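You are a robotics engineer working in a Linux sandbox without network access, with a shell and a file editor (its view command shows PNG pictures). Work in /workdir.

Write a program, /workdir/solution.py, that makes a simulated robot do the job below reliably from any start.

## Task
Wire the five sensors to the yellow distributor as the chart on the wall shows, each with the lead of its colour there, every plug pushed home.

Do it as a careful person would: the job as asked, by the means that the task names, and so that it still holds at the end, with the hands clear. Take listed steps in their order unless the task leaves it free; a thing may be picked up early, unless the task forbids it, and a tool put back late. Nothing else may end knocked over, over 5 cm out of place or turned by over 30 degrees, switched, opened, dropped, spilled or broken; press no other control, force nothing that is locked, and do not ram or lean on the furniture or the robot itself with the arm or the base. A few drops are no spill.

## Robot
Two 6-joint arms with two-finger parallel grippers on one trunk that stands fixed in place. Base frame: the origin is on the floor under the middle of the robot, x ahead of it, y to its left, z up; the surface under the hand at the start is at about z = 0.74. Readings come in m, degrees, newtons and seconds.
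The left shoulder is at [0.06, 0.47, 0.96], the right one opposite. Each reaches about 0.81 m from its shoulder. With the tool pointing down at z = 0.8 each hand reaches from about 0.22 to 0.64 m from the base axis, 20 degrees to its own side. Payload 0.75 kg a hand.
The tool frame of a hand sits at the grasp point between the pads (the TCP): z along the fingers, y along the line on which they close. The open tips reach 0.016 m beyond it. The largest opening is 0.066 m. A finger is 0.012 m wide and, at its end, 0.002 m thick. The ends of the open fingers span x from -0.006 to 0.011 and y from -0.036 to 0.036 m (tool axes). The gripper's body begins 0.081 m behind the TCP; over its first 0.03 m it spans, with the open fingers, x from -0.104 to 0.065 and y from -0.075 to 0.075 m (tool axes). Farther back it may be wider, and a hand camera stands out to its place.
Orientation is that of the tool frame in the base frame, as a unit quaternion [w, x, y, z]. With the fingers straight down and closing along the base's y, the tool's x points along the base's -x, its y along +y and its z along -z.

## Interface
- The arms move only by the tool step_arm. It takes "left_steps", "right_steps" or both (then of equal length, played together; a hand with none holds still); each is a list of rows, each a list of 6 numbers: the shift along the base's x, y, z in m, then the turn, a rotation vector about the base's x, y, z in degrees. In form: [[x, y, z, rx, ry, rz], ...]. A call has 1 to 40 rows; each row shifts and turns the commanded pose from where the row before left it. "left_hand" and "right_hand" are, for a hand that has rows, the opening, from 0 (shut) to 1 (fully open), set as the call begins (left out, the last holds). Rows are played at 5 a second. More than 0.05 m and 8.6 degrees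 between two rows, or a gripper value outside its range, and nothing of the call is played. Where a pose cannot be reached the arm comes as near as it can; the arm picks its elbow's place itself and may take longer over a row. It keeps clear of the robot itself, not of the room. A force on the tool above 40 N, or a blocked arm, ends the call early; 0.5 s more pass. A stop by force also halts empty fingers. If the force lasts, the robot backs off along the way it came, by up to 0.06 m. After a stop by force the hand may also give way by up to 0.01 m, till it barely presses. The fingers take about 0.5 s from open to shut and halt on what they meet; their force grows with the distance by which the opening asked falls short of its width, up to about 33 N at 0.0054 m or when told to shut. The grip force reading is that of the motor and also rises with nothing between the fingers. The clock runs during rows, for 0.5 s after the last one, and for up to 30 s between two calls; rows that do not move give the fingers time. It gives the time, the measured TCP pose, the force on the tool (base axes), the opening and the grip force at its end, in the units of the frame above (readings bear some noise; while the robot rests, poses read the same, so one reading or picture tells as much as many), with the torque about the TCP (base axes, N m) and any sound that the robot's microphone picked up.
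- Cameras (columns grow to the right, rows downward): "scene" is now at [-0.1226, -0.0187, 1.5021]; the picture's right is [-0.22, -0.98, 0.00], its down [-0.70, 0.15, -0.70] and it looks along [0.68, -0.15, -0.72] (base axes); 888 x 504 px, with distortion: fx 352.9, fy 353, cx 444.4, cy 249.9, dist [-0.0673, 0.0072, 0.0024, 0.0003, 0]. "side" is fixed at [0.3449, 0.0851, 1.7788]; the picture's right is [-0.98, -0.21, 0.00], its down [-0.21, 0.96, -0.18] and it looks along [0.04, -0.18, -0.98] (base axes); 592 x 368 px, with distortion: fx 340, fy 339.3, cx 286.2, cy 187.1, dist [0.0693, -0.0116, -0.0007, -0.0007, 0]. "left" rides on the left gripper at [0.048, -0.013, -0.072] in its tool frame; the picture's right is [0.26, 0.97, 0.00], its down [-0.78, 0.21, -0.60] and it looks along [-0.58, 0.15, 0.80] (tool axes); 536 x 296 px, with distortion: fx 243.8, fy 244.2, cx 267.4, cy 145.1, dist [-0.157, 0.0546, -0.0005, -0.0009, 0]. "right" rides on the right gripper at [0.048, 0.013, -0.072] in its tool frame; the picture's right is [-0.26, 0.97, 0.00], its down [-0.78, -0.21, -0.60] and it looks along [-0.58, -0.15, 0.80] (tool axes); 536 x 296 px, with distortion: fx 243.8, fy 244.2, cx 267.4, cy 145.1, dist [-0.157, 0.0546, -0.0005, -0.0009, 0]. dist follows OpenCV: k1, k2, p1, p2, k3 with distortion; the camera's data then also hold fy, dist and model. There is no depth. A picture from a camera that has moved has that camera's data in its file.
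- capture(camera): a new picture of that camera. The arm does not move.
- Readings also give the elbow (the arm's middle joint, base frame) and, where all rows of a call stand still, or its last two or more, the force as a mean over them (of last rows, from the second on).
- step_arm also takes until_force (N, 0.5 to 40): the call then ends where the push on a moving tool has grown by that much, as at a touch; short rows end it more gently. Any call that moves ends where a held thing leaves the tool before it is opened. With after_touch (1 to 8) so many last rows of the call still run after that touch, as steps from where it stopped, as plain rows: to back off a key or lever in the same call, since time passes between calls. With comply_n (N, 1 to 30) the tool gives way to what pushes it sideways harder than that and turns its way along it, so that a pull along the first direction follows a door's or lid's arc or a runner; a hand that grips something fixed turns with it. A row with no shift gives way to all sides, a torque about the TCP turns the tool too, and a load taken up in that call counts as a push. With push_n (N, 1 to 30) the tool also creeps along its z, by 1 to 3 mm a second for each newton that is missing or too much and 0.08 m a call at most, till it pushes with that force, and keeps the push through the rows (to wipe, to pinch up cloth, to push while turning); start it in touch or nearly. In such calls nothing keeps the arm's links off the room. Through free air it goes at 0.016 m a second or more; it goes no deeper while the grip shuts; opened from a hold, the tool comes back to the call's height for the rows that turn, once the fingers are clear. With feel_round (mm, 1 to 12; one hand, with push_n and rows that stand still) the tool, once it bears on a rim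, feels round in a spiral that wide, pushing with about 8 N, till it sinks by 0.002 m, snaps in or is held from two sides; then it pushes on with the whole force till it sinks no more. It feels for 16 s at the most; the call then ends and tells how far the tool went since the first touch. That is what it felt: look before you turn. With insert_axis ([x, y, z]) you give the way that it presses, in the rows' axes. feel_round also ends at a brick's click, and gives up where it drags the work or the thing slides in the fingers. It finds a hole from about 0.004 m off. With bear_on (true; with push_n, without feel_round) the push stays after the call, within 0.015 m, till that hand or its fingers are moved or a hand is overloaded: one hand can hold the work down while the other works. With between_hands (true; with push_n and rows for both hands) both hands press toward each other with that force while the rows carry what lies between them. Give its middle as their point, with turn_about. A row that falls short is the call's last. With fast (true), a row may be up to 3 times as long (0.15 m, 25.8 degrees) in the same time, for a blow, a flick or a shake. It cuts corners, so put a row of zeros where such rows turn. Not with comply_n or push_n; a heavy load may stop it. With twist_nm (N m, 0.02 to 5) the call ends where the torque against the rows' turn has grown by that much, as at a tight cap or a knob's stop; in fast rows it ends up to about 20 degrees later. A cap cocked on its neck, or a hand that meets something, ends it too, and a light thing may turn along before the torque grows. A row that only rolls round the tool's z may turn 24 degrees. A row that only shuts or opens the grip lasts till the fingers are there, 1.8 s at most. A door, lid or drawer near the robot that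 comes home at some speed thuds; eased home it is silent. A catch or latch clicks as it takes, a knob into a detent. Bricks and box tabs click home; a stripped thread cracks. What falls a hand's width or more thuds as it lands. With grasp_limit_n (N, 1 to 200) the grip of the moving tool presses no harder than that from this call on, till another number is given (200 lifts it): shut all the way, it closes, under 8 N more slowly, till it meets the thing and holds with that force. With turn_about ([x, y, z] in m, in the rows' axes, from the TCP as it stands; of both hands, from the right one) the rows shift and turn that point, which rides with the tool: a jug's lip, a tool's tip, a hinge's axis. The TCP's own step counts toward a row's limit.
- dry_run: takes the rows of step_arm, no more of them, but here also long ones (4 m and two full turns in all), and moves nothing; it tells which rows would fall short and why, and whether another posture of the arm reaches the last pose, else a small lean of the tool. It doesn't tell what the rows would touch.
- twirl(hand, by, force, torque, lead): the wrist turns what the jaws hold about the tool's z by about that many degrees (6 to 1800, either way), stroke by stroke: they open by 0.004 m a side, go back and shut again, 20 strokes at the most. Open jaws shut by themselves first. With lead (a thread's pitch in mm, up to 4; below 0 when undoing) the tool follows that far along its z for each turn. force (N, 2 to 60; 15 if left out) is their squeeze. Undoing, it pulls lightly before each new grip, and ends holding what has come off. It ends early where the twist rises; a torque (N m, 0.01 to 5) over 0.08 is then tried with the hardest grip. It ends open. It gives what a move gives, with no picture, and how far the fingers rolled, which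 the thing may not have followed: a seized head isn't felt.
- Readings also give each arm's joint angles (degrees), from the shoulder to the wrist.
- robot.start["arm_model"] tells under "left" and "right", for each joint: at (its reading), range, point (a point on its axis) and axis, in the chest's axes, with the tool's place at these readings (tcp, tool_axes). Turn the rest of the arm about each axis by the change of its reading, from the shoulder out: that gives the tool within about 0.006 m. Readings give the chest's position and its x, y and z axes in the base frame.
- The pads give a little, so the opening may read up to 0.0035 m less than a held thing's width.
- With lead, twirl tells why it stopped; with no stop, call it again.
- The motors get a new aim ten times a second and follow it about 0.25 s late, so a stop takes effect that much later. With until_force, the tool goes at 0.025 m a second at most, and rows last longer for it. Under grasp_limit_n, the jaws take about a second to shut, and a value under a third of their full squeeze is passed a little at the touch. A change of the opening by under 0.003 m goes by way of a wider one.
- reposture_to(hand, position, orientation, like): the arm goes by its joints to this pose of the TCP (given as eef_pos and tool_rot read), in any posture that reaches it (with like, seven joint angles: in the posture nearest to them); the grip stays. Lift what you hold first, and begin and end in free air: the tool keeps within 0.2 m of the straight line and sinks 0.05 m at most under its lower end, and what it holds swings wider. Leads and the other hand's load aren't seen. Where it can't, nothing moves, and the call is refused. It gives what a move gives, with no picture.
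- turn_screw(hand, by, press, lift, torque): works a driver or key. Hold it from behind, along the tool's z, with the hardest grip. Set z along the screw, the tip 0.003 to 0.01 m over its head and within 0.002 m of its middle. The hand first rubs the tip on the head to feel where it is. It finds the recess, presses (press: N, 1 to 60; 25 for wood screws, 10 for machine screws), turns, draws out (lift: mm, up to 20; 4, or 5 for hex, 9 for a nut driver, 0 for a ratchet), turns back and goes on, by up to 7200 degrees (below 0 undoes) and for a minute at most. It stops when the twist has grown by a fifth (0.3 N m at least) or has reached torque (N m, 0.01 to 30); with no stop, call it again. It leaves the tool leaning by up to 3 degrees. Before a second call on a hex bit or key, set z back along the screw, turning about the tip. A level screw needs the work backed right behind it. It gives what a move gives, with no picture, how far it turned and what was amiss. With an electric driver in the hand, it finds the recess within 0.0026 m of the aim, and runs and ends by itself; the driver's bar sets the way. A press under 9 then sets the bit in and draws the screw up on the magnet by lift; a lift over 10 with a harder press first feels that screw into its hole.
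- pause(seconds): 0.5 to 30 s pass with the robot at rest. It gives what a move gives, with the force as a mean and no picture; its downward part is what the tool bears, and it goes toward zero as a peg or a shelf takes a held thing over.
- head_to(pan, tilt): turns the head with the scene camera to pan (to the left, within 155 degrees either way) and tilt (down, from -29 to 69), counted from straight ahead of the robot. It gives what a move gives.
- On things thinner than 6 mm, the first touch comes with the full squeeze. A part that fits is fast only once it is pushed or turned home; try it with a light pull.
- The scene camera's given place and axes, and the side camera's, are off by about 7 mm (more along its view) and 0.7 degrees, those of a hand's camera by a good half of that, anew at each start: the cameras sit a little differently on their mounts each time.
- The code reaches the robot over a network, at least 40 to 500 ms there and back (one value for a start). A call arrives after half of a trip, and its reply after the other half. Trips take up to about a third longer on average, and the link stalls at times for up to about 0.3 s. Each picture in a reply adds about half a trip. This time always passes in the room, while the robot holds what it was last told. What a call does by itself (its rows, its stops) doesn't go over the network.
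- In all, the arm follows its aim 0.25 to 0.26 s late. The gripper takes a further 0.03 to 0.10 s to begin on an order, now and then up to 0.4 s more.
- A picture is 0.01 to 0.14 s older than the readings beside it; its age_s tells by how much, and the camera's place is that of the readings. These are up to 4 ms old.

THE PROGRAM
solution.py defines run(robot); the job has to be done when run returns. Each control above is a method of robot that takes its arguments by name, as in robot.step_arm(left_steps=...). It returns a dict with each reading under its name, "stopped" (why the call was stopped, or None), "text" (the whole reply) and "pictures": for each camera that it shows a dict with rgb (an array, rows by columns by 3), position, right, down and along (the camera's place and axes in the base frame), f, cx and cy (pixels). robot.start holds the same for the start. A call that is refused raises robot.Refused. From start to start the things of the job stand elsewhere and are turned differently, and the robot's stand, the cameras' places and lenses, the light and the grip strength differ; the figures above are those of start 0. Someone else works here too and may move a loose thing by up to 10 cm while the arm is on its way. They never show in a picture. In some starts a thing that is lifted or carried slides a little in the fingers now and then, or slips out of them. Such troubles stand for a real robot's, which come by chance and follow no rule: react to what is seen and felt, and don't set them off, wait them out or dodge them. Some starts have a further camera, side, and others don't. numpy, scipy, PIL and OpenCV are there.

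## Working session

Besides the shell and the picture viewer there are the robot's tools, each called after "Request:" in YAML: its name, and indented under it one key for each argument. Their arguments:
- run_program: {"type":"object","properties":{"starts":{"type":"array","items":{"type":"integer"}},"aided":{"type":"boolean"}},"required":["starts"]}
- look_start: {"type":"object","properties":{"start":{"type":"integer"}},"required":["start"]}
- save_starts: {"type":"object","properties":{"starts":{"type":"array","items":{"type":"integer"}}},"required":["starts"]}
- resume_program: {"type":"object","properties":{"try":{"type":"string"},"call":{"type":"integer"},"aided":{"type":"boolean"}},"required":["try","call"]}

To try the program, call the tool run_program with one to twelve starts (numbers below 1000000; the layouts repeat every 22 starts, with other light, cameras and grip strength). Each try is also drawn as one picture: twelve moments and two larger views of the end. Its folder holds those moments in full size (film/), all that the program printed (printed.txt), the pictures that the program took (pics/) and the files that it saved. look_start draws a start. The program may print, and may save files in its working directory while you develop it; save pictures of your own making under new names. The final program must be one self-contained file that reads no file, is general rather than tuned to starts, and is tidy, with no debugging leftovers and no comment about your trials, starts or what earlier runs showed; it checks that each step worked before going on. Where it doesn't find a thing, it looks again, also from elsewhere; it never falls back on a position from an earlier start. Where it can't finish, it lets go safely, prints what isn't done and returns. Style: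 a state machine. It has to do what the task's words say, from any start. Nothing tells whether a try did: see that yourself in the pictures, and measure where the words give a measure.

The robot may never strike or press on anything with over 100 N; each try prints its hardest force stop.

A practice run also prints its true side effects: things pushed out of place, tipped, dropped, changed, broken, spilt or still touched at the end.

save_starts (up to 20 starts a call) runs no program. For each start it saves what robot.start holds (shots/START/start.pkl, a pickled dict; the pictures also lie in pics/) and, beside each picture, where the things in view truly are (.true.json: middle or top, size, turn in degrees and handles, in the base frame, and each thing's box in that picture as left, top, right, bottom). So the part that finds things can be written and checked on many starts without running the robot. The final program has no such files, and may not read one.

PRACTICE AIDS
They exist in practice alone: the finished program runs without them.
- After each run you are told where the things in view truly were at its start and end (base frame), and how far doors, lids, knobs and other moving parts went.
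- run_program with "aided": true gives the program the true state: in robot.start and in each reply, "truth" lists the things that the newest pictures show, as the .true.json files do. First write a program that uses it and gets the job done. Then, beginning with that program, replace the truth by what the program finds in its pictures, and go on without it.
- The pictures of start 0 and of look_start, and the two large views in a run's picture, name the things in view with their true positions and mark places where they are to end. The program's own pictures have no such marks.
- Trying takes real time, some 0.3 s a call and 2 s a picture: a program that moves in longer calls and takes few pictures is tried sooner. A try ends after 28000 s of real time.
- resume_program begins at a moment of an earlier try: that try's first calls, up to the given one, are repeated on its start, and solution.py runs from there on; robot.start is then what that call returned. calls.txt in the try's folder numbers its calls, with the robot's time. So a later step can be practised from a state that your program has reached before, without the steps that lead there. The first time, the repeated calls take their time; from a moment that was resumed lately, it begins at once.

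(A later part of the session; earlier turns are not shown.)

```bash
cd /workdir && cat src/1_geometry.py
```

```text
"""Wires the five sensors to the distributor as the chart on the wall shows.

The robot surveys the table, reads the chart and calibrates both arms on the
sockets.  A state machine then takes one plug after the other: find it, lay it
where it can be gripped at a slant, grip it, carry it over, push it home and
check that it holds.  Lengths are in metres and angles in radians.
"""
from dataclasses import dataclass, field
from itertools import permutations

import cv2
import numpy as np
from scipy.spatial.transform import Rotation

SIDES = ("left", "right")
UP = np.array([0.0, 0.0, 1.0])
TABLE_Z = 0.74

# The arm: yaw, shoulder, elbow, roll, pitch and twist joints.
SHOULDER = {"left": np.array([0.06, 0.47, 0.96]), "right": np.array([0.06, -0.47, 0.96])}
UPPER_ARM = np.array([0.0596, 0.0, 0.3])
FOREARM = 0.3
HAND = 0.1998
JOINT_MIN = np.radians([-150, -95, 32, -150, 16, -168])
JOINT_MAX = np.radians([150, 65, 165, 150, 118, 168])
FULL_OPENING = 0.066

# The panel, from the socket of its middle sensor: six ports, then five sensors, each from left to right.
PORTS = range(6)
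SENSORS = range(6, 11)
SOCKETS = np.array([[0.116, 0.08 - 0.032 * i, 0.772] for i in range(6)]
                   + [[0.0, 0.128 - 0.064 * i, z] for i, z in enumerate([0.782, 0.776, 0.770, 0.774, 0.772])])


class Setback(Exception):
    """A step did not work; the state machine recovers and tries again."""


def unit(v):
    return v / np.linalg.norm(v, axis=-1, keepdims=True)


def length(v):
    return np.linalg.norm(v, axis=-1)


def heading(angle):
    return np.stack([np.cos(angle), np.sin(angle), np.zeros_like(angle)], -1)


def grid(*axes):
    """All combinations of the values, as rows."""
    return np.stack(np.meshgrid(*axes, indexing="ij"), -1).reshape(-1, len(axes))


def plane_rotation(angle, i, j):
    m = np.zeros(np.shape(angle) + (3, 3))
    m[..., 3 - i - j, 3 - i - j] = 1
    m[..., i, i] = m[..., j, j] = np.cos(angle)
    m[..., j, i] = np.sin(angle)
    m[..., i, j] = -m[..., j, i]
    return m


def rot_y(angle):
    return plane_rotation(angle, 2, 0)


def rot_z(angle):
    return plane_rotation(angle, 0, 1)


def turned(axes, v):
    return (axes @ np.asarray(v)[..., None])[..., 0]


def transposed(axes):
    return np.swapaxes(axes, -1, -2)


def tool_axes(azimuth, tilt):
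    """Fingers leaning from straight down toward the azimuth; a positive tilt puts the hand's camera low."""
    return rot_z(azimuth) @ rot_y(-np.asarray(tilt)) @ np.diag([-1.0, 1.0, -1.0])


def forward(side, joints):
    """The TCP, the tool's axes and the elbow at these joint angles."""
    yaw, shoulder, elbow, roll, pitch, twist = np.moveaxis(joints, -1, 0)
    upper = rot_z(yaw) @ rot_y(shoulder)
    fore = upper @ rot_y(elbow)
    axes = fore @ rot_z(roll) @ rot_y(pitch) @ rot_z(twist)
    elbow_at = SHOULDER[side] + upper @ UPPER_ARM
    return elbow_at + FOREARM * fore[..., 2] + HAND * axes[..., 2], axes, elbow_at


def arm_joints(offset, link):
    """Yaw, shoulder and elbow that put the end of a link, fixed to the forearm, at this offset from the shoulder."""
    with np.errstate(invalid="ignore"):
        radius = np.sqrt(offset[..., 0] ** 2 + offset[..., 1] ** 2 - link[..., 1] ** 2)
        upper, lower = length(UPPER_ARM), np.hypot(link[..., 0], link[..., 2])
        bend = np.arccos((radius ** 2 + offset[..., 2] ** 2 - upper ** 2 - lower ** 2) / (2 * upper * lower))
    crank = np.arctan2(UPPER_ARM[0], UPPER_ARM[2])
    yaw = np.arctan2(offset[..., 1], offset[..., 0]) - np.arctan2(link[..., 1], radius)
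    rise = np.arctan2(radius, offset[..., 2]) - np.arctan2(lower * np.sin(bend), upper + lower * np.cos(bend))
    return np.stack([yaw, rise - crank, bend + crank - np.arctan2(link[..., 0], link[..., 2])], -1)


def inverse(side, tcp, axes):
    """Joint angles for a pose of the tool; NaN where it is out of reach."""
    arm = arm_joints(tcp - HAND * axes[..., 2] - SHOULDER[side], FOREARM * UP)
    m = transposed(rot_z(arm[..., 0]) @ rot_y(arm[..., 1] + arm[..., 2])) @ axes
    wrist = [np.arctan2(m[..., 1, 2], m[..., 0, 2]), np.arccos(np.clip(m[..., 2, 2], -1, 1)),
             np.arctan2(m[..., 2, 1], -m[..., 2, 0])]
    return np.concatenate([arm, np.stack(wrist, -1)], -1)


def joint_room(joints):
    """How far the nearest joint is from the end of its useful range; negative when out of reach."""
    return np.nan_to_num(np.minimum(joints - JOINT_MIN, JOINT_MAX - joints).min(-1), nan=-1.0)


def sweep(side, start, goal, count=60):
    """Joint angles on a way where the wrist turns evenly and the TCP, if it can, keeps to a straight line."""
    share = np.linspace(0, 1, count)[:, None]
    way = start + share * (goal - start)
    first, last = forward(side, start)[0], forward(side, goal)[0]
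    link = FOREARM * UP + HAND * (rot_z(way[:, 3]) @ rot_y(way[:, 4]))[..., 2]
    arm = arm_joints(first + share * (last - first) - SHOULDER[side], link)
    if np.isfinite(arm).all() and arm[:, 2].min() > min(start[2], goal[2], JOINT_MIN[2]) - 0.1:
        way[:, :3] = arm
    return way


def rows_between(tcp, axes):
    turns = Rotation.from_matrix(axes[1:] @ transposed(axes[:-1])).as_rotvec(degrees=True)
    return np.hstack([np.diff(tcp, axis=0), turns])


def rows_along(side, way, stride):
    """Rows for step_arm that follow a way of joint angles with a soft start and end."""
    fine = rows_between(*forward(side, way)[:2])
    effort = np.max([length(fine[:, :3]) / stride, length(fine[:, 3:]) / (215 * stride),
                     np.abs(np.diff(way, axis=0)).max(-1) / (5 * stride)], axis=0)
    done = np.concatenate([[0], np.cumsum(effort + 1e-9)])
    count = 1
    while (strides := np.minimum(1, 0.35 * np.minimum(np.arange(1, count + 1), np.arange(count, 0, -1)))).sum() < done[-1]:
        count += 1
    marks = done[-1] * np.concatenate([[0], np.cumsum(strides)]) / strides.sum()
    return rows_between(*forward(side, np.stack([np.interp(marks, done, q) for q in way.T], -1))[:2])


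def hand_spheres(side, opening):
    """Spheres (x, y, z, radius in tool axes) that cover the hand, without its fingertips."""
    half = opening / 2
    mirrored = [(0, half + 0.005, -0.004, 0.008), (0, half + 0.010, -0.020, 0.013), (0, half + 0.018, -0.042, 0.019),
                (0, half + 0.042, -0.052, 0.019), (0, half + 0.02, -0.068, 0.02)]
    mirrored += [(x, y, -0.096, 0.017) for x in (-0.016, 0.016) for y in (0.012, 0.036, 0.060)]
    mirrored += [(-0.088, 0.01, -0.108, 0.017), (-0.085, 0.01, -0.125, 0.017)]
    camera_y = -0.013 if side == "left" else 0.013
    single = [(0.048, camera_y, -0.074, 0.019), (0.042, camera_y, -0.098, 0.019), (-0.055, 0, -0.115, 0.022),
              (0, 0, -0.135, 0.04), (0, 0, -0.17, 0.038), (0, 0, -HAND, 0.04)]
    return np.array(mirrored + [(x, -y, z, r) for x, y, z, r in mirrored] + single)


def arm_spheres(side, joints, opening):
    """Centres and radii of spheres that cover the hand and the forearm."""
    tcp, axes, elbow = forward(side, joints)
    hand = hand_spheres(side, opening)
    wrist = (tcp - HAND * axes[..., 2])[..., None, :]
    forearm = wrist + np.linspace(0.2, 1, 5)[:, None] * (elbow[..., None, :] - wrist)
    centres = np.concatenate([tcp[..., None, :] + hand[:, :3] @ transposed(axes), forearm], -2)
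    return centres, np.concatenate([hand[:, 3], np.full(5, 0.04)])


class View:
    """A picture together with the place and the lens of its camera."""

    def __init__(self, picture):
        self.image = np.asarray(picture["rgb"], np.float32)
        self.position = np.array(picture["position"], float)
        axes = np.array([picture["right"], picture["down"], picture["along"]], float).T
        self.axes = Rotation.from_matrix(axes).as_matrix()
        self.focal = np.array([picture["f"], picture.get("fy", picture["f"])])
        self.centre = np.array([picture["cx"], picture["cy"]])
        self.distortion = np.array(picture.get("dist", np.zeros(5)), float)
        self.visible = np.zeros(self.image.shape[:2], np.float32)
        self.visible[1:-1, 1:-1] = 1

    def pixels(self, points):
        local = (points - self.position) @ self.axes
        depth = np.maximum(local[..., 2], 0.5 * np.hypot(local[..., 0], local[..., 1]) + 1e-9)
        x, y = local[..., 0] / depth, local[..., 1] / depth
        k1, k2, p1, p2, _ = self.distortion
        r2 = x * x + y * y
        gain = 1 + r2 * (k1 + k2 * r2) + 2 * p1 * y + 2 * p2 * x
        return np.stack([x * gain + p2 * r2, y * gain + p1 * r2], -1) * self.focal + self.centre

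    def sample(self, points, layer=None):
        """The picture's colours, or the values of another layer of its size, where these points are seen."""
        layer = self.image if layer is None else layer
        pixels = self.pixels(points).astype(np.float32)
        flat = pixels.reshape(-1, 2)
        padded = np.concatenate([flat, np.zeros((-len(flat) % 1024, 2), np.float32)]).reshape(-1, 1024, 2)
        values = cv2.remap(layer, padded, None, cv2.INTER_LINEAR).reshape((-1,) + layer.shape[2:])
        return values[:len(flat)].reshape(pixels.shape[:-1] + layer.shape[2:])

    def sees(self, points):
        return self.sample(points, self.visible) > 0.99

    def rays(self, points):
        """Directions to the points, in the camera's axes."""
        return unit((points - self.position) @ self.axes)


def level_grid(low, high, z, step):
    """Points of a level rectangle, as an array of x by y by 3."""
    xs, ys = np.arange(low[0], high[0], step), np.arange(low[1], high[1], step)
    return grid(xs, ys, [z]).reshape(len(xs), len(ys), 3)
```

```bash
cd /workdir && cat src/2_survey.py
```

```text
# ---------------------------------------------------------------- the room and the chart

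# The leads' colours, relative to white paper.
LEAD_COLOURS = {"yellow": (0.95, 0.84, 0.25), "blue": (0.15, 0.42, 0.90), "orange": (1.0, 0.55, 0.20),
                "grey": (0.58, 0.60, 0.64), "black": (0.14, 0.14, 0.15)}


def yellow_bars(colours, points, step, least_width):
    """Middle and long direction of every solid yellow bar in a rectified picture."""
    red, green, blue = np.moveaxis(colours, -1, 0)
    mask = (np.minimum(red, green) > 1.7 * blue + 15) & (green > 0.66 * red) & (green < 1.12 * red)
    disc = cv2.getStructuringElement(cv2.MORPH_ELLIPSE, (int(least_width / step) | 1,) * 2)
    outlines = cv2.findContours(mask.astype(np.uint8), cv2.RETR_EXTERNAL, cv2.CHAIN_APPROX_NONE)[0]
    filled = cv2.drawContours(np.zeros(mask.shape, np.uint8), outlines, -1, 1, -1)
    solid = cv2.morphologyEx(cv2.morphologyEx(filled, cv2.MORPH_CLOSE, disc), cv2.MORPH_OPEN, disc)
    count, labels = cv2.connectedComponents(solid)
    bars = []
    for label in range(1, count):
        bar = points[labels == label]
        spread, directions = np.linalg.eigh(np.cov(bar.T))
        along = directions[:, 2] * np.sign(directions[1, 2])
        bars.append((bar.mean(0), along * np.sqrt(12 * spread[2])))
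    return bars


def find_distributor(view):
    """Middle and long side of the distributor's top, or None."""
    points = level_grid((0.22, -0.6), (0.72, 0.6), SOCKETS[0, 2] - 0.006, 0.002)
    bars = [bar for bar in yellow_bars(view.sample(points), points, 0.002, 0.022) if 0.16 < length(bar[1]) < 0.25]
    return min(bars, key=lambda bar: bar[0][0], default=None)


def find_table(view, panel_at):
    """Lower and upper corner of the green table top."""
    points = level_grid((0.15, panel_at[1] - 0.8), (panel_at[0] + 0.4, panel_at[1] + 0.8), TABLE_Z, 0.004)
    red, green, blue = np.moveaxis(view.sample(points), -1, 0)
    mask = ((green > 1.1 * red + 2) & (green > 1.05 * blue + 2)).astype(np.uint8)
    mask = cv2.morphologyEx(mask, cv2.MORPH_OPEN, np.ones((3, 3)))
    across, along = mask.sum(1), mask.sum(0)
    xs, ys = points[across > 0.4 * across.max(), 0, 0], points[0, along > 0.3 * along.max(), 1]
    return np.array([xs.min(), ys.min()]), np.array([xs.max(), ys.max()])


def read_chart(view, wall_x, middle_y):
    """The wiring as {colour: (sensor, port)}, from the colours of the lines where they meet each symbol."""
    ys, zs = np.arange(middle_y - 0.35, middle_y + 0.35, 0.002), np.arange(0.85, 1.3, 0.002)
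    points = grid([wall_x], ys, zs).reshape(len(ys), len(zs), 3)
    bars = [bar for bar in yellow_bars(view.sample(points), points, 0.002, 0.026) if 0.25 < length(bar[1]) < 0.35]
    if len(bars) != 1:
        return None
    middle, along = bars[0]
    left, down = along, np.cross(along, [1.0, 0.0, 0.0])

    def patch(across, below):
        spots = grid(across, below)
        colours = view.sample(middle + spots[:, :1] * left + spots[:, 1:] * down)
        return colours.reshape(len(across), len(below), 3).mean(1)

    paper = np.median(patch(np.linspace(-0.6, 0.6, 60), [0.11]), axis=0)

    def stub(across, below):
        profile = patch(across + np.linspace(-0.035, 0.035, 21), below) / paper
        return profile[length(profile - 1).argmax()]

    stubs = [stub(0.42 - 0.168 * i, np.linspace(0.10, 0.125, 4)) for i in range(6)]
    stubs += [stub(0.53 - 0.265 * i, np.linspace(0.375, 0.395, 4)) for i in range(5)]
    inks = 1 - np.array(list(LEAD_COLOURS.values()))
    marks = 1 - np.array(stubs)
    strength = np.clip(marks @ inks.T / length(inks) ** 2, 0.75, 1.1)
    misfit = length(marks[:, None] - strength[..., None] * inks) ** 2
    gain = length(marks)[:, None] ** 2 - misfit
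    colours = range(len(inks))
    ports = max(permutations(PORTS, len(inks)), key=lambda order: gain[order, colours].sum())
    sensors = max(permutations(SENSORS), key=lambda order: gain[order, colours].sum())
    if max(misfit[ports, colours].max(), misfit[sensors, colours].max()) > 0.12:
        return None
    return dict(zip(LEAD_COLOURS, zip(sensors, ports)))


# ---------------------------------------------------------------- sockets and calibration

RING_PATTERN = np.linspace(0.0006, 0.0074, 8)[:, None, None] * heading(np.arange(14) * np.pi / 7)


def ring_score(view, centres):
    """How much the picture round each level point looks like rings about a dark hole, from 0 to 1."""
    colours = view.sample(centres[..., None, None, :] + RING_PATTERN)
    rings = colours.mean(-2)
    weights = length(RING_PATTERN[:, 0]) / length(RING_PATTERN[:, 0]).sum()
    between = ((rings - (weights @ rings)[..., None, :]) ** 2).sum(-1) @ weights
    within = ((colours - rings[..., None, :]) ** 2).sum(-1).mean(-1) @ weights
    brightness = rings.max(-1)
    return between / (between + within + 30) * (brightness[..., :2].mean(-1) < brightness[..., 3:7].mean(-1) - 3)


def centre_rings(view, centres, steps=(0.0008, 0.0004, 0.0002, 0.0001)):
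    """Moves each point to the middle of the ring under it; gives the points and their scores."""
    index = np.arange(len(centres))
    for step in steps:
        trials = centres[:, None] + step * grid([-1, 0, 1], [-1, 0, 1], [0])
        scores = ring_score(view, trials)
        best = scores.argmax(1)
        centres, score = trials[index, best], scores[index, best]
    return centres, score * view.sees(centres[:, None] + RING_PATTERN[-1]).all(1)


def find_rings(view, sockets):
    """Rays to everything near the panel that looks like a socket."""
    points = level_grid(sockets.min(0) - 0.07, sockets.max(0) + 0.06, sockets[:, 2].mean(), 0.001)
    brightness = np.log(view.sample(points).max(-1) + 20)
    hole = (cv2.GaussianBlur(brightness, (0, 0), 3.5) - cv2.GaussianBlur(brightness, (0, 0), 1.3)) * view.sees(points)
    peaks = (hole == cv2.dilate(hole, np.ones((7, 7)))) & (hole > 0.02)
    if not peaks.any():
        return np.zeros((0, 3))
    centres, scores = centre_rings(view, points[peaks][np.argsort(-hole[peaks])[:200]])
    best = np.argsort(-scores)[:20]
    return view.rays(centres[best[scores[best] > 0.4]])


def match_rings(seen, expected, distances):
    """Pairs (ring, socket) under the small shift, turn and scaling of the picture that explains most rings."""
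    ahead = unit(expected.mean(0))
    right = unit(np.cross([0.0, 1.0, 0.0], ahead))

    def flat(rays):
        return (rays @ right + 1j * (rays @ np.cross(ahead, right))) / (rays @ ahead)

    rings, sockets = flat(seen), flat(expected)
    ring, socket = np.nonzero(np.abs(rings[:, None] - sockets) < 0.3)
    a, b = np.nonzero((ring[:, None] < ring) & (np.abs(sockets[socket][:, None] - sockets[socket]) > 0.2))
    scale = (rings[ring[a]] - rings[ring[b]]) / (sockets[socket[a]] - sockets[socket[b]])
    shift = rings[ring[a]] - scale * sockets[socket[a]]
    likely = (np.abs(scale - 1) < 0.25) & (np.abs(shift) < 0.24)
    if not likely.any():
        return []
    scale, shift = scale[likely], shift[likely]
    gaps = np.abs((scale[:, None] * sockets + shift[:, None])[..., None] - rings) * distances[:, None]
    best = (np.maximum(1 - (gaps.min(-1) / 0.008) ** 2, 0).sum(1) - 3 * np.abs(shift)).argmax()
    return [(gaps[best, k].argmin(), k) for k in range(len(sockets)) if gaps[best, k].min() < 0.007]


@dataclass
class Sighting:
    """The rings seen in one picture of a hand's camera, with the readings at that moment."""
    side: str
    joints: np.ndarray
    mount: tuple
    rays: np.ndarray
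    pairs: list = field(default_factory=list)


class Calibration:
    """The panel's place, and for each arm the errors of its joint readings and of its camera's mount."""

    ARM_SPREAD = np.array([0.02, 0.01, 0.01, 0.05, 0.05, 0.05] + [0.006] * 3 + [0.003, 0.003, 0.005] + [0.003] * 6)
    SPREAD = np.concatenate([[0.03, 0.03, 0.001, 0.04], ARM_SPREAD, ARM_SPREAD])

    def __init__(self, panel_at, panel_yaw):
        self.guess = np.concatenate([panel_at[:2], [0.0, panel_yaw], np.zeros(2 * len(self.ARM_SPREAD))])
        self.values = self.guess.copy()
        self.sightings = []

    @staticmethod
    def arm_errors(side, values):
        """Joint offsets, the camera's turn, the camera's shift and joint slopes."""
        return np.split(values[4:].reshape(2, -1)[SIDES.index(side)], [6, 9, 12])

    def joint_errors(self, side, joints, values=None):
        offsets, _, _, slopes = self.arm_errors(side, self.values if values is None else values)
        return offsets + slopes * (joints - (JOINT_MIN + JOINT_MAX) / 2)

    def from_panel(self, points, values=None):
        values = self.values if values is None else values
        return values[:3] + points @ rot_z(values[3]).T

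    def to_panel(self, points):
        return (points - self.values[:3]) @ rot_z(self.values[3])

    def camera(self, side, joints, mount, values=None):
        """True place and axes of a hand's camera, from the joint readings and its stated mount."""
        _, turn_error, shift_error, _ = self.arm_errors(side, self.values if values is None else values)
        tcp, axes, _ = forward(side, joints + self.joint_errors(side, joints, values))
        place, turn = mount
        return tcp + axes @ (place + turn @ shift_error), axes @ turn @ Rotation.from_rotvec(turn_error).as_matrix()

    def expected(self, sighting, values=None):
        place, axes = self.camera(sighting.side, sighting.joints, sighting.mount, values)
        local = (self.from_panel(SOCKETS, values) - place) @ axes
        return unit(local), length(local)

    def misses(self, sightings, values):
        """By how much each ray passes its socket, in metres."""
        misses = []
        for sighting in sightings:
            rings, sockets = np.transpose(sighting.pairs)
            rays, distances = self.expected(sighting, values)
            misses.append((sighting.rays[rings] - rays[sockets]) * distances[sockets, None])
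        return np.concatenate(misses)

    def solve(self, tolerances):
        sightings = [sighting for sighting in self.sightings if sighting.pairs]
        for tolerance in tolerances if sightings else ():
            miss = self.misses(sightings, self.values)
            slopes = np.stack([self.misses(sightings, self.values + 1e-4 * step) - miss
                               for step in np.diag(self.SPREAD)], -1).reshape(miss.size, -1) / 1e-4
            weights = np.repeat(1 / (1 + (length(miss) / tolerance) ** 2) ** 2, 3) / 0.0005 ** 2
            normal = slopes.T @ (weights[:, None] * slopes) + np.eye(len(self.values))
            pull = slopes.T @ (weights * miss.ravel()) + (self.values - self.guess) / self.SPREAD
            self.values = self.values - self.SPREAD * np.linalg.solve(normal, pull)

    def add(self, sighting):
        """Takes one more picture into account, and matches all pictures anew under the better estimate."""
        self.sightings.append(sighting)
        for each in self.sightings:
            pairs = match_rings(each.rays, *self.expected(each)) if len(each.rays) >= 5 else []
            sensors = sum(socket in SENSORS for _, socket in pairs)
            each.pairs = pairs if len(pairs) >= 5 and 0 < sensors < len(pairs) else []
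        self.solve([0.05, 0.02, 0.006, 0.003, 0.0015, 0.0015])

    def agreeing(self, side):
        """How many pictures of this arm agree with the estimate."""
        return sum(np.median(length(self.misses([sighting], self.values))) < 0.001
                   for sighting in self.sightings if sighting.side == side and sighting.pairs)
```

```bash
cd /workdir && cat src/3_plugs.py
```

```text
# ---------------------------------------------------------------- seeing plugs

# A plug, counted from its tip: pin, metal collar, coloured body, strain relief.
PIN_END, COLLAR_END, BODY_END, PLUG_LENGTH = 0.009, 0.0162, 0.0355, 0.047
PIN_RADIUS, PLUG_RADIUS = 0.0025, 0.0057
LYING_Z = TABLE_Z + 0.006

# How surfaces look beside the table's green: log red/green, log blue/green, log brightness and its spread.
LOOKS = {"table": (0.0, 0.0, -0.15, 0.4), "plate": (0.22, 0.06, 0.2, 0.22), "yellow": (0.34, -1.15, -0.15, 0.45),
         "orange": (0.82, -0.82, -0.2, 0.45), "blue": (-0.38, 0.68, -0.45, 0.45), "grey": (0.13, 0.15, -0.22, 0.25),
         "black": (0.13, 0.12, -1.2, 0.33)}


@dataclass
class Plug:
    """A plug's tip and the direction in which it points."""
    tip: np.ndarray
    direction: np.ndarray
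    score: float = 0.0

    def at(self, station):
        return self.tip - station * self.direction

    def to_tool(self, tcp, axes):
        return Plug((self.tip - tcp) @ axes, self.direction @ axes, self.score)

    def from_tool(self, tcp, axes):
        return Plug(tcp + axes @ self.tip, axes @ self.direction, self.score)


def surface_layers(view):
    """For each kind of surface, how likely each pixel shows it; None if the picture shows no table."""
    image = cv2.GaussianBlur(view.image, (0, 0), 0.6) + 6
    red, green, blue = np.moveaxis(image, -1, 0)
    table = (green > 1.12 * red) & (green > 1.04 * blue) & (green < 1.45 * red) & (green > 60)
    if table.sum() < 500:
        return None
    ratio = image / np.median(image[table], axis=0)
    chroma = np.log(ratio[..., 0] / ratio[..., 1]) + 1j * np.log(ratio[..., 2] / ratio[..., 1])
    brightness = np.log(ratio.mean(-1))
    noise = 0.025 + 1.5 / image.mean(-1)
    layers = {}
    for name, (redness, blueness, level, spread) in LOOKS.items():
        hue = complex(redness, blueness)
        off = (chroma - hue) * np.exp(-1j * np.angle(hue))
        misfit = ((off.real / (noise + 0.25 * abs(hue))) ** 2 + (off.imag / (noise + 0.08 * abs(hue))) ** 2
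                  + ((brightness - level) / spread) ** 2)
        layers[name] = np.exp(-0.5 * misfit)
    total = sum(layers.values()) + 0.004
    layers = {name: (layer / total).astype(np.float32) for name, layer in layers.items()}
    layers["metal"] = np.exp(-0.5 * (np.abs(chroma - complex(0.19, 0.12)) / (noise + 0.06)) ** 2).astype(np.float32)
    return layers


def plug_frame(view, tips, directions):
    """For each plug pose, rows of: backward along it, sideways in the picture, and toward the camera."""
    sideways = unit(np.cross(directions, tips - 0.02 * directions - view.position))
    return np.stack([-directions, sideways, np.cross(directions, sideways)], -2)


def colour_score(view, layers, colour, tips, directions):
    """How well the colours at each pose agree with a plug of this colour, from 0 to 1."""
    frames = plug_frame(view, tips, directions)

    def mean(name, stations, offsets):
        points = tips[:, None] + grid(stations, offsets, [0.0]) @ frames
        return view.sample(points, layers[name] * view.visible).mean(1)

    along_body = np.linspace(0.02, 0.032, 4)
    body = mean(colour, along_body, [-0.0035, 0, 0.0035])
    flanks = mean(colour, along_body, [-0.0095, 0.0095])
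    waist = mean(colour, [0.043, 0.047], [-0.006, 0.006])
    tail = mean(colour, [0.038, 0.042, 0.046, 0.05], [0])
    metal = (2 * mean("metal", [0.011, 0.014], [-0.003, 0, 0.003]) + mean("metal", [0.003, 0.006], [0])) / 3
    ahead = np.maximum(mean(colour, [-0.01, -0.007, -0.004], [0]), mean(colour, [0.002, 0.005], [-0.0058, 0.0058]))
    stained = 0 if colour == "grey" else mean(colour, [0.011, 0.014], [-0.003, 0, 0.003])
    return (body * (1 - flanks) * (1 - 0.6 * waist) * (0.3 + 0.7 * tail) * (0.3 + 0.7 * metal)
            * (1 - 0.8 * ahead) * (1 - 0.5 * stained))


def plug_outline():
    """The edges of a plug as weights, points and outward normals, in the axes of plug_frame."""
    edges = []
    share = np.linspace(0, 1, 5)[:, None]
    for sign in (-1, 1):
        for weight, first, last in ((1.0, (0.003, PIN_RADIUS), (PIN_END - 0.0015, PIN_RADIUS)),
                                    (1.0, (PIN_END + 0.001, PLUG_RADIUS), (COLLAR_END - 0.001, PLUG_RADIUS)),
                                    (0.8, (COLLAR_END + 0.001, PLUG_RADIUS), (0.025, PLUG_RADIUS)),
                                    (0.8, (0.026, PLUG_RADIUS), (BODY_END - 0.001, PLUG_RADIUS)),
                                    (0.7, (BODY_END + 0.003, 0.0036), (PLUG_LENGTH - 0.002, 0.0028))):
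            line = np.array(first) + share * (np.array(last) - first)
            edges.append((weight, np.c_[line[:, 0], sign * line[:, 1], np.zeros(5)], np.tile([0, sign, 0], (5, 1))))
        for station, outward in ((PIN_END, -1), (BODY_END, 1)):
            corner = np.c_[np.full(5, station), sign * np.linspace(0.0042, 0.0052, 5), np.zeros(5)]
            edges.append((0.4, corner, np.tile([outward, 0, 0], (5, 1))))
    angles = np.linspace(-0.9, 0.9, 5)
    dome = np.c_[-np.cos(angles), np.sin(angles), np.zeros(5)]
    edges.append((1.3, PIN_RADIUS * (dome + [1, 0, 0]), dome))
    seam = np.c_[np.full(5, COLLAR_END), PLUG_RADIUS * np.sin(angles), PLUG_RADIUS * np.cos(angles)]
    edges.append((1.5, seam, np.tile([1, 0, 0], (5, 1))))
    return [np.array(column, float) for column in zip(*edges)]


def fit_plug(view, guess, shifts, turns, prior=0.03):
    """Lays the plug's outline on the edges in the picture.

    The plug may leave the guess by the given shifts and by turns about its body, each a vector whose length is the
    likely size of that error.
    """
    weights, points, normals = plug_outline()
    shading = np.log(cv2.GaussianBlur(view.image, (0, 0), 0.6) + 25)
    pixel = length(guess.tip - view.position) / view.focal[0]
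    shifts, turns = np.array(shifts), np.array(turns)

    def poses(values):
        directions = unit(guess.direction + np.cross(values[:, len(shifts):] @ turns, guess.direction))
        return guess.at(0.024) + values[:, :len(shifts)] @ shifts + 0.024 * directions, directions

    def contrast(values, reach):
        tips, directions = poses(values)
        frames = plug_frame(view, tips, directions)[:, None]
        inner, outer = (view.sample(tips[:, None, None] + (points + step * normals) @ frames, shading).mean(2)
                        for step in (-reach, reach))
        return np.log1p(length(inner - outer) / 0.12) @ weights / weights.sum()

    random = np.random.default_rng(0)
    spread = np.full(len(shifts) + len(turns), 1.0)
    best = np.zeros((1, len(spread)))
    for stage, count in enumerate([1500, 700, 400, 300, 200, 200, 200]):
        values = np.concatenate([best, best[random.integers(len(best), size=count)]
                                 + spread * random.standard_normal((count, len(spread)))])
        scores = contrast(values, max(pixel, 0.001 * 0.75 ** stage)) - prior * (values ** 2).sum(1) / 2
        best = values[np.argsort(-scores)[:max(4, 24 - 5 * stage)]]
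        spread = np.minimum(0.55 * spread, 0.3) if stage < 2 else np.maximum(0.5 * spread, 0.7 * best.std(0))
    tips, directions = poses(best[:1])
    return Plug(tips[0], directions[0], contrast(best[:1], pixel)[0])


def fit_lying(view, guess, sway=0.003):
    sideways = unit(np.cross(UP, guess.direction))
    return fit_plug(view, guess, [sway * guess.direction, sway * sideways, 0.0015 * UP], [0.15 * UP, 0.04 * sideways])


def lying_plugs(view, colour, low, high):
    """Plugs of this colour that seem to lie flat within the rectangle, the likeliest first."""
    layers = surface_layers(view)
    points = level_grid(low, high, LYING_Z, 0.002)
    if layers is None or min(points.shape[:2]) < 10:
        return []
    patch = view.sample(points, layers[colour] * view.visible)
    core = cv2.GaussianBlur(patch, (0, 0), 1.5)
    blobs = np.where(core > 0.45, core - cv2.GaussianBlur(patch, (0, 0), 5), 0)
    order = np.argsort(-blobs.ravel())[:min(400, (blobs > 0.12).sum())]
    if not len(order):
        return []
    directions = np.tile(heading(np.radians(np.arange(0, 360, 12))), (len(order), 1))
    middles = np.repeat(points.reshape(-1, 3)[order], 30, axis=0)
    tips = middles + 0.026 * directions
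    scores = colour_score(view, layers, colour, tips, directions)
    plugs = []
    while len(plugs) < 4 and scores.max() > 0.12:
        best = scores.argmax()
        plugs.append(Plug(tips[best], directions[best], scores[best]))
        scores = np.where(length(middles - middles[best]) < 0.011, 0, scores)
    return plugs


def finger_mask(view, tcp, axes, width):
    """The pixels that the fingers cover."""
    mask = np.zeros(view.visible.shape, np.uint8)
    wedge = [(x, y, 0.017) for x in (-0.007, 0.007) for y in (0, 0.003)]
    wedge += [(x, y, z) for x in (-0.016, 0.017) for y, z in ((0, -0.055), (0.036, -0.04))]
    knuckle = grid([-0.02, 0.021], [0.002, 0.062], [-0.034, -0.06])
    for corners in (np.array(wedge), knuckle):
        lines = corners[:, None, None] + np.linspace(0, 1, 9)[:, None] * (corners - corners[:, None])[:, :, None]
        for sign in (-1, 1):
            points = (lines.reshape(-1, 3) + [0, width / 2, 0]) * [1, sign, 1]
            cv2.fillConvexPoly(mask, cv2.convexHull(view.pixels(tcp + points @ axes.T).astype(np.int32)), 1)
    return cv2.dilate(mask, np.ones((5, 5))) > 0


def hide_column(view, foot):
    """Leaves a standing plug out of what counts as visible."""
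    ends = view.pixels(np.array([foot, foot + 0.04 * UP])).astype(int)
    thickness = int(0.016 * view.focal[0] / length(foot - view.position)) + 1
    cv2.line(view.visible, tuple(ends[0].tolist()), tuple(ends[1].tolist()), 0, thickness)


def finger_room(view, layers, plug):
    """How much of the ground where the fingers come down beside the plug is bare, from 0 to 1."""
    frame = np.array([-plug.direction, unit(np.cross(UP, plug.direction)), UP])
    spots = plug.tip + grid(np.linspace(0.018, 0.036, 7), [-0.017, -0.013, -0.01, 0.01, 0.013, 0.017], [-0.003]) @ frame
    return float(view.sample(spots, layers["table"] + layers["plate"]).mean())
```

```bash
cd /workdir && cat src/4_motion.py
```

```text
# ---------------------------------------------------------------- moving

def box_distance(points, boxes):
    """Distance from each point to the nearest of the boxes (low, high); negative inside."""
    nearest = np.full(points.shape[:-1], np.inf)
    for low, high in boxes:
        outside = np.maximum(np.array(low) - points, points - np.array(high))
        nearest = np.minimum(nearest, length(np.maximum(outside, 0)) + np.minimum(outside.max(-1), 0))
    return nearest


class Room:
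    """What the arms have to keep clear of."""

    STAND = ((-1, -1, 0), (0.186, 1, 0.837))
    PLATE = ((-0.05, -0.162, 0), (0.146, 0.162, 0.749))

    def __init__(self, calibration, table_low, table_high):
        """The table's corners are counted from the panel."""
        self.calibration = calibration
        self.low, self.high = table_low, table_high
        self.plugged = {}

    def panel_boxes(self):
        boxes = [self.PLATE, ((0.086, -0.104, 0), (0.133, 0.104, SOCKETS[0, 2]))]
        boxes += [((-0.026, y - 0.018, 0), (0.017, y + 0.018, z)) for _, y, z in SOCKETS[SENSORS]]
        return boxes + [(SOCKETS[k] - [0.006, 0.006, 0], SOCKETS[k] + [0.006, 0.006, 0.038]) for k in self.plugged]

    def distance(self, points):
        wall = self.high[0]
        walls = [((wall, -2, 0), (2, 2, 3)), ((wall - 0.02, -2, 1.08), (2, 2, 3)),
                 ((-2, -2, 0), (2, self.low[1] - 0.03, 0.83)), ((wall - 0.2, -2, 0), (2, self.low[1] - 0.05, 1.05))]
        near_panel = box_distance(self.calibration.to_panel(points), walls + self.panel_boxes())
        return np.minimum(np.minimum(near_panel, box_distance(points, [self.STAND])), points[..., 2] - TABLE_Z + 0.004)

    def table_space(self, points):
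        """Distance from points on the table to its edges, the robot's stand and the panel."""
        local = self.calibration.to_panel(points)
        edges = [points[..., 0] - self.STAND[1][0], self.high[0] - local[..., 0], self.high[1] - local[..., 1],
                 local[..., 1] - self.low[1], box_distance(local * [1, 1, 0] + 0.5 * UP, [self.PLATE])]
        return np.min(edges, axis=0)

    def clearance(self, side, joints, opening):
        """Free space round the hand and forearm at each of these postures."""
        centres, radii = arm_spheres(side, np.nan_to_num(joints), opening)
        return (self.distance(centres) - radii).min(-1)


class Arm:
    """One arm.  Poses and joint angles given to it and by it are true ones, corrected by the calibration."""

    def __init__(self, cell, side):
        self.cell, self.side = cell, side
        self.holding = False
        self.anchor = None

    def read(self, name):
        return self.cell.readings[f"{self.side}_{name}"]

    def read_joints(self):
        sign = -1 if self.side == "left" else 1
        return np.radians(np.delete(self.read("joint angles"), 2) * [sign, 1, 1, sign, 1, sign])

    def errors(self, joints):
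        return self.cell.calibration.joint_errors(self.side, joints)

    def joints(self):
        return self.read_joints() + self.errors(self.read_joints())

    def pose(self):
        tcp, axes, _ = forward(self.side, self.joints())
        return tcp + self.read("eef_pos") - forward(self.side, self.read_joints())[0], axes

    def play(self, rows, opening=None, **options):
        """Plays rows; tells whether they were stopped."""
        if opening is not None:
            options[f"{self.side}_hand"] = opening / FULL_OPENING
        for first in range(0, len(rows), 40):
            options[f"{self.side}_steps"] = np.asarray(rows, float)[first:first + 40].tolist()
            stopped = self.cell.call("step_arm", **options)["stopped"]
            if self.holding and self.read("width") < 0.007:
                self.holding = False
                raise Setback(f"the plug slipped out of the {self.side} hand")
            if stopped:
                return True
        return False

    def hold(self, rows, opening=None, **options):
        return self.play(np.zeros((rows, 6)), opening, **options)

    def shift(self, offset, stride=0.02, **options):
        count = int(length(offset) / stride) + 1
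        return self.play(np.tile(np.concatenate([offset / count, np.zeros(3)]), (count, 1)), **options)

    def rows(self, way, stride=0.035):
        return rows_along(self.side, way - self.errors(way), stride)

    def follow(self, way, stride=0.035, **options):
        if self.play(self.rows(way, stride), **options):
            raise Setback(f"the {self.side} arm was stopped on its way")

    def route(self, goal, floor, start=None):
        """A free way to the goal that rises to the height of the floor before it crosses over, or None."""
        start = self.joints() if start is None else start
        if not np.isfinite(goal).all():
            return None
        width = self.read("width")
        needed = min(0.012, self.cell.room.clearance(self.side, np.array([start, goal]), width).min() - 0.002)

        def raised(joints, height, back):
            tcp, axes, _ = forward(self.side, joints)
            tcp = np.array([tcp[0] - back, tcp[1], max(tcp[2], height)])
            lifted = inverse(self.side, tcp, axes)
            return lifted if joint_room(lifted) > -0.15 and np.abs(lifted - joints).max() < 1.5 else joints

        def through(*stops):
            return np.concatenate([sweep(self.side, a, b, 40) for a, b in zip(stops, stops[1:])])

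        def slack(way):
            """Whether a lead that is plugged in at the anchor stays slack."""
            if self.anchor is None:
                return True
            spans = length(forward(self.side, way)[0] - self.anchor)
            return spans.max() < max(spans[0], spans[-1], 0.25) + 0.012

        for height, back in grid([floor, floor + 0.04, floor + 0.09, floor - 0.03], [0.0, 0.04]):
            first, last = raised(start, height, 0.0), raised(goal, height, 0.0)
            middle = raised(sweep(self.side, first, last, 3)[1], height, back)
            way = through(start, first, middle, last, goal) if back else through(start, first, last, goal)
            if self.cell.room.clearance(self.side, way, width).min() > needed and slack(way):
                return way
        return None

    def travel(self, goal, floor=0.9, stride=0.035, **options):
        """Goes to a posture by a free way; after a stop it tries once more, slowly."""
        for pace in (stride, stride / 2):
            way = self.route(goal, floor)
            if way is None and self.anchor is None:
                first = self.route(self.rest_joints(), floor)
                second = self.route(goal, floor, start=self.rest_joints())
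                way = None if first is None or second is None else np.concatenate([first, second])
            if way is None:
                raise Setback(f"no free way for the {self.side} arm")
            if not self.play(self.rows(way, pace), **options):
                return
        raise Setback(f"the {self.side} arm was stopped on its way")

    def rest_joints(self):
        return inverse(self.side, np.array([0.3, SHOULDER[self.side][1], 1.03]), tool_axes(0.0, 0.0))

    def rest(self):
        if np.abs(self.joints() - self.rest_joints()).max() > 0.1:
            self.travel(self.rest_joints())

    def settle(self, tcp, axes, tolerance, **options):
        """Comes down on a pose closely.

        Friction leaves each joint behind its aim, but always by the same amount when it arrives from the same side.
        So the arm backs up and comes down again with its aim corrected, until it is there.
        """
        goal = inverse(self.side, tcp, axes)
        rise = inverse(self.side, tcp + 0.012 * UP, axes) - goal
        if not np.isfinite(rise).all():
            raise Setback("the pose is out of reach")
        above = goal + np.copysign(np.maximum(np.abs(rise), np.radians([0.9, 0.6, 0.8, 1.5, 1.5, 1.5])), rise)
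        for attempt in range(4):
            here, turn = self.pose()
            if attempt and length(here - tcp) < tolerance and np.abs(turn - axes).max() < 0.02:
                break
            now = self.joints()
            stops = np.concatenate([np.linspace(now, above, int(length(tcp - here) / 0.015) + 2),
                                    np.linspace(above, goal, 4)[1:]])
            rows = rows_between(*forward(self.side, stops - self.errors(stops))[:2])
            rows[0, :3] -= here - forward(self.side, now)[0]
            if self.play(np.concatenate([rows, np.zeros((1, 6))]), **options):
                raise Setback(f"the {self.side} hand met something")

    def mount(self, view):
        """Where the readings put the camera of this picture, in the tool's axes."""
        tcp, axes, _ = forward(self.side, self.read_joints())
        return (view.position - tcp) @ axes, axes.T @ view.axes

    def look(self):
        """A picture from the hand's camera, with the camera's true place."""
        view = View(self.cell.call("capture", camera=self.side)["pictures"][self.side])
        view.mount = self.mount(view)
        view.position, view.axes = self.cell.calibration.camera(self.side, self.read_joints(), view.mount)
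        view.visible[finger_mask(view, *self.pose(), self.read("width"))] = 0
        return view

    def viewpoints(self, target, distances, tilts, aim):
        """Free postures from which the camera sees the target along the aim (tool axes): joints, tilts, distances."""
        options = grid(np.radians(np.arange(-180, 180, 15)), np.radians(tilts), distances)
        axes = tool_axes(options[:, 0], options[:, 1])
        mirror = np.array([1, -1 if self.side == "left" else 1, 1])
        in_tool = mirror * ([0.048, 0.013, -0.072] + options[:, 2:] * unit(np.array(aim)))
        tcp = target - turned(axes, in_tool)
        joints = inverse(self.side, tcp, axes)
        usable = np.flatnonzero((joint_room(joints) > 0.02) & (tcp[:, 2] > TABLE_Z + 0.05))
        usable = usable[self.cell.room.clearance(self.side, joints[usable], FULL_OPENING) > 0.025]
        return joints[usable], options[usable, 1], options[usable, 2]


class Cell:
    """The robot with what it knows of its surroundings."""

    def __init__(self, robot):
        self.robot = robot
        self.readings = robot.start
        self.arms = {side: Arm(self, side) for side in SIDES}
        self.calibration = Calibration(np.zeros(2), 0.0)
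        self.room = None
        self.sounds = ""

    def call(self, name, **arguments):
        try:
            reply = getattr(self.robot, name)(**arguments)
        except self.robot.Refused as refusal:
            raise Setback(f"{name} was refused: {refusal}") from refusal
        if "left_eef_pos" in reply:
            self.readings = reply
        self.sounds += str(reply.get("heard", ""))
        return reply

    def scene(self, pan, tilt):
        self.call("head_to", pan=pan, tilt=tilt)
        return View(self.call("capture", camera="scene")["pictures"]["scene"])

    def survey(self):
        """Finds the panel and the table; gives the wiring on the chart."""
        for arm in self.arms.values():
            arm.follow(sweep(arm.side, arm.joints(), arm.rest_joints()), opening=FULL_OPENING)
        for pan, tilt in ((-6, 46), (-6, 36), (10, 50), (-22, 50), (0, 58)):
            view = self.scene(pan, tilt)
            distributor = find_distributor(view)
            if distributor is None:
                continue
            middle, along = distributor
            yaw = np.arctan2(-along[0], along[1])
            panel_at = middle - 0.1 * heading(yaw)
            low, high = find_table(view, panel_at)
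            wiring = read_chart(view, high[0], panel_at[1])
            if wiring:
                self.calibration = Calibration(panel_at, yaw)
                self.room = Room(self.calibration, low - panel_at[:2], high - panel_at[:2])
                return wiring
        raise Setback("the distributor or the chart can't be seen")

    def calibrate(self, arm):
        """Looks at the sockets from postures that differ as much as they can, until enough pictures agree."""
        middle = self.calibration.from_panel(np.array([0.055, 0.0, 0.775]))
        joints, tilts, _ = arm.viewpoints(middle, [0.19, 0.24, 0.3], [-35, -15, 5, 20, 35, 50], (-0.36, -0.1, 0.93))
        chosen = [np.argmin(np.abs(tilts) + 0.2 * length(joints - arm.joints()))]
        weighted = joints * [1.5, 1.5, 1.5, 1, 1.5, 0.6]
        while len(chosen) < min(14, len(joints)):
            chosen.append(length(weighted[:, None] - weighted[chosen]).min(1).argmax())
        for batch in (chosen[:1], chosen[1:8], chosen[8:]):
            while batch and self.calibration.agreeing(arm.side) < 7:
                nearest = min(batch, key=lambda k: length(joints[k] - arm.joints()))
                batch.remove(nearest)
                arm.travel(joints[nearest], floor=0.88)
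                arm.hold(1)
                view = arm.look()
                rings = find_rings(view, self.calibration.from_panel(SOCKETS))
                self.calibration.add(Sighting(arm.side, arm.read_joints(), view.mount, rings))
        arm.rest()
        if self.calibration.agreeing(arm.side) < 5:
            raise Setback(f"the {arm.side} camera doesn't find the sockets")
```

```bash
cd /workdir && cat src/5_skills.py
```

```text
# ---------------------------------------------------------------- handling plugs

SLANT = np.radians(42)
GRIP_STATION = 0.0245
FINGER_END = np.array([0.0, 0.0, 0.016])
GRIP_OPENING = 0.026


@dataclass
class Grip:
    """A way to take a lying plug: the fingers lean toward its tip; the camera is on the tip's side unless flipped."""
    arm: Arm
    lean: float
    flipped: bool = False
    skew: float = 0.0

    def pose(self, tips, directions):
        yaw = np.arctan2(directions[..., 1], directions[..., 0]) + self.skew
        axes = tool_axes(yaw, self.lean) if self.flipped else tool_axes(yaw + np.pi, -self.lean)
        finger_end = tips - GRIP_STATION * directions + 0.006 * (abs(np.sin(self.lean)) - 1) * UP
        return finger_end - axes @ FINGER_END, axes

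    def ease(self, tips, directions):
        """How comfortably the arm can grip there and lift again; negative where it can't."""
        tcp, axes = self.pose(tips, directions)
        side = self.arm.side
        down, up = inverse(side, tcp, axes), inverse(side, tcp + 0.05 * UP, axes)
        ease = np.array(np.minimum(np.minimum(joint_room(down), joint_room(up)) / 0.25, 1))
        reached = ease > -0.3
        space = self.arm.cell.room.clearance(side, np.stack([down[reached], up[reached]]), GRIP_OPENING).min(0)
        ease[reached] = np.minimum(ease[reached], (space - 0.002) / 0.008)
        return ease

    def floor(self, tcp):
        """How high the hand has to cross over to get there: higher where it may pass standing cables."""
        return 0.79 if length((self.arm.pose()[0] - tcp)[:2]) < 0.04 else 0.89

    def nominal_hold(self):
        """Where the plug will be in the tool's axes."""
        plug = Plug(np.zeros(3), heading(0.0))
        return plug.to_tool(*Grip(self.arm, self.lean, self.flipped).pose(plug.tip, plug.direction))


def upright_axes(held, azimuth):
    """Tool axes, facing the azimuth, in which the held plug points straight down."""
    axes = tool_axes(0.0, np.arctan2(held.direction[0], held.direction[2]))
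    roll = Rotation.from_rotvec(np.cross(axes @ held.direction, -UP)).as_matrix()
    return rot_z(azimuth) @ roll @ axes


def insertion_options(arm, held, socket):
    """Azimuths from which the arm could push the held plug into the socket, and the ease of each."""
    azimuths = np.radians(np.arange(-130, 131, 5))
    axes = upright_axes(held, azimuths)
    seated = arm.cell.calibration.from_panel(SOCKETS[socket]) - PIN_END * UP - axes @ held.tip
    joints = inverse(arm.side, np.stack([seated, seated + 0.04 * UP, seated - 0.05 * axes[..., 2]]), axes)
    space = arm.cell.room.clearance(arm.side, joints[0], 0.02)
    ease = np.minimum(np.minimum(joint_room(joints).min(0) / 0.35, (space + 0.002) / 0.012), 1)
    return azimuths, ease


def near_plug(view, colour, expected, within):
    """The plug of this colour that lies near the expected one, or None."""
    middle = expected.at(0.026)
    plugs = [plug for plug in lying_plugs(view, colour, middle - within - 0.02, middle + within + 0.02)
             if length((plug.at(0.026) - middle)[:2]) < within and plug.score > 0.2]
    if not plugs:
        return None
    return fit_lying(view, max(plugs, key=lambda plug: plug.score - 8 * length(plug.tip - expected.tip)))


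def grip_plug(grip, colour, plug):
    """Comes down on the plug, guided by the hand's camera, and shuts the fingers; gives its place in the hand."""
    arm = grip.arm
    tcp, axes = grip.pose(plug.tip, plug.direction)
    arm.travel(inverse(arm.side, tcp + 0.03 * UP, axes), floor=grip.floor(tcp), opening=0.042)
    plug = near_plug(arm.look(), colour, plug, 0.025)
    if plug is None or grip.ease(plug.tip, plug.direction) < -0.3:
        raise Setback(f"the {colour} plug is not where it was seen")
    nominal = grip.nominal_hold()
    for _ in range(3):
        tcp, axes = grip.pose(plug.tip, plug.direction)
        arm.settle(tcp + 0.008 * UP, axes, 0.002, opening=GRIP_OPENING)
        if not arm.shift(-0.026 * UP, stride=0.004, until_force=5):
            raise Setback("the fingers found no table")
        plug = fit_lying(arm.look(), plug, sway=0.002)
        error = plug.to_tool(*arm.pose()).at(GRIP_STATION) - nominal.at(GRIP_STATION)
        along = error @ nominal.direction
        print("grip error", error * 1e3, along * 1e3, "down", (arm.pose()[0] - tcp) * 1e3, plug.score)
        if abs(along) < 0.003 and abs(error[1]) < 0.005:
            break
    arm.hold(4, opening=0.0)
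    if not 0.009 < arm.read("width") < 0.013:
        raise Setback(f"the fingers missed the {colour} plug")
    arm.holding = True
    return Plug(nominal.tip + along * nominal.direction, nominal.direction)


def settled_hold(held):
    """The squeeze draws a freshly gripped plug a little deeper between the fingers."""
    return Plug(held.tip + 0.004 * np.cross([0.0, 1.0, 0.0], held.direction), held.direction)


def held_plug(arm, view, held, doubt):
    """Where the plug sits in the fingers now, if it may have slid by about the doubt since it was held so."""
    tcp, axes = arm.pose()
    guess = held.from_tool(tcp, axes)
    across = np.cross(axes[:, 1], guess.direction)
    plug = fit_plug(view, guess, [doubt * guess.direction, doubt * across, 0.0007 * axes[:, 1]],
                    [35 * doubt * axes[:, 1], 0.015 * across])
    return plug.to_tool(tcp, axes)


def panel_shift(view, sockets):
    """By how much the sockets are seen off their places, and which of them show."""
    trials = sockets[:, None] + 0.001 * grid(np.arange(-5, 6), np.arange(-5, 6), [0])
    centres, scores = centre_rings(view, trials[np.arange(len(sockets)), ring_score(view, trials).argmax(1)])
    shown = (scores > 0.45) & (length(sockets - view.position) < 0.22)
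    rays = unit(centres - view.position)
    across = np.eye(3) - rays[:, :, None] * rays[:, None]
    shift = np.zeros(3)
    for tolerance in (0.004, 0.0015, 0.0007):
        misses = length(turned(across, centres - sockets - shift))
        weighted = across * (shown / (1 + (misses / tolerance) ** 2) ** 2 / 0.0003 ** 2)[:, None, None]
        shift = np.linalg.solve(weighted.sum(0) + np.eye(3) / 0.002 ** 2, turned(weighted, centres - sockets).sum(0))
    return shift, shown & (misses < 0.001)
```

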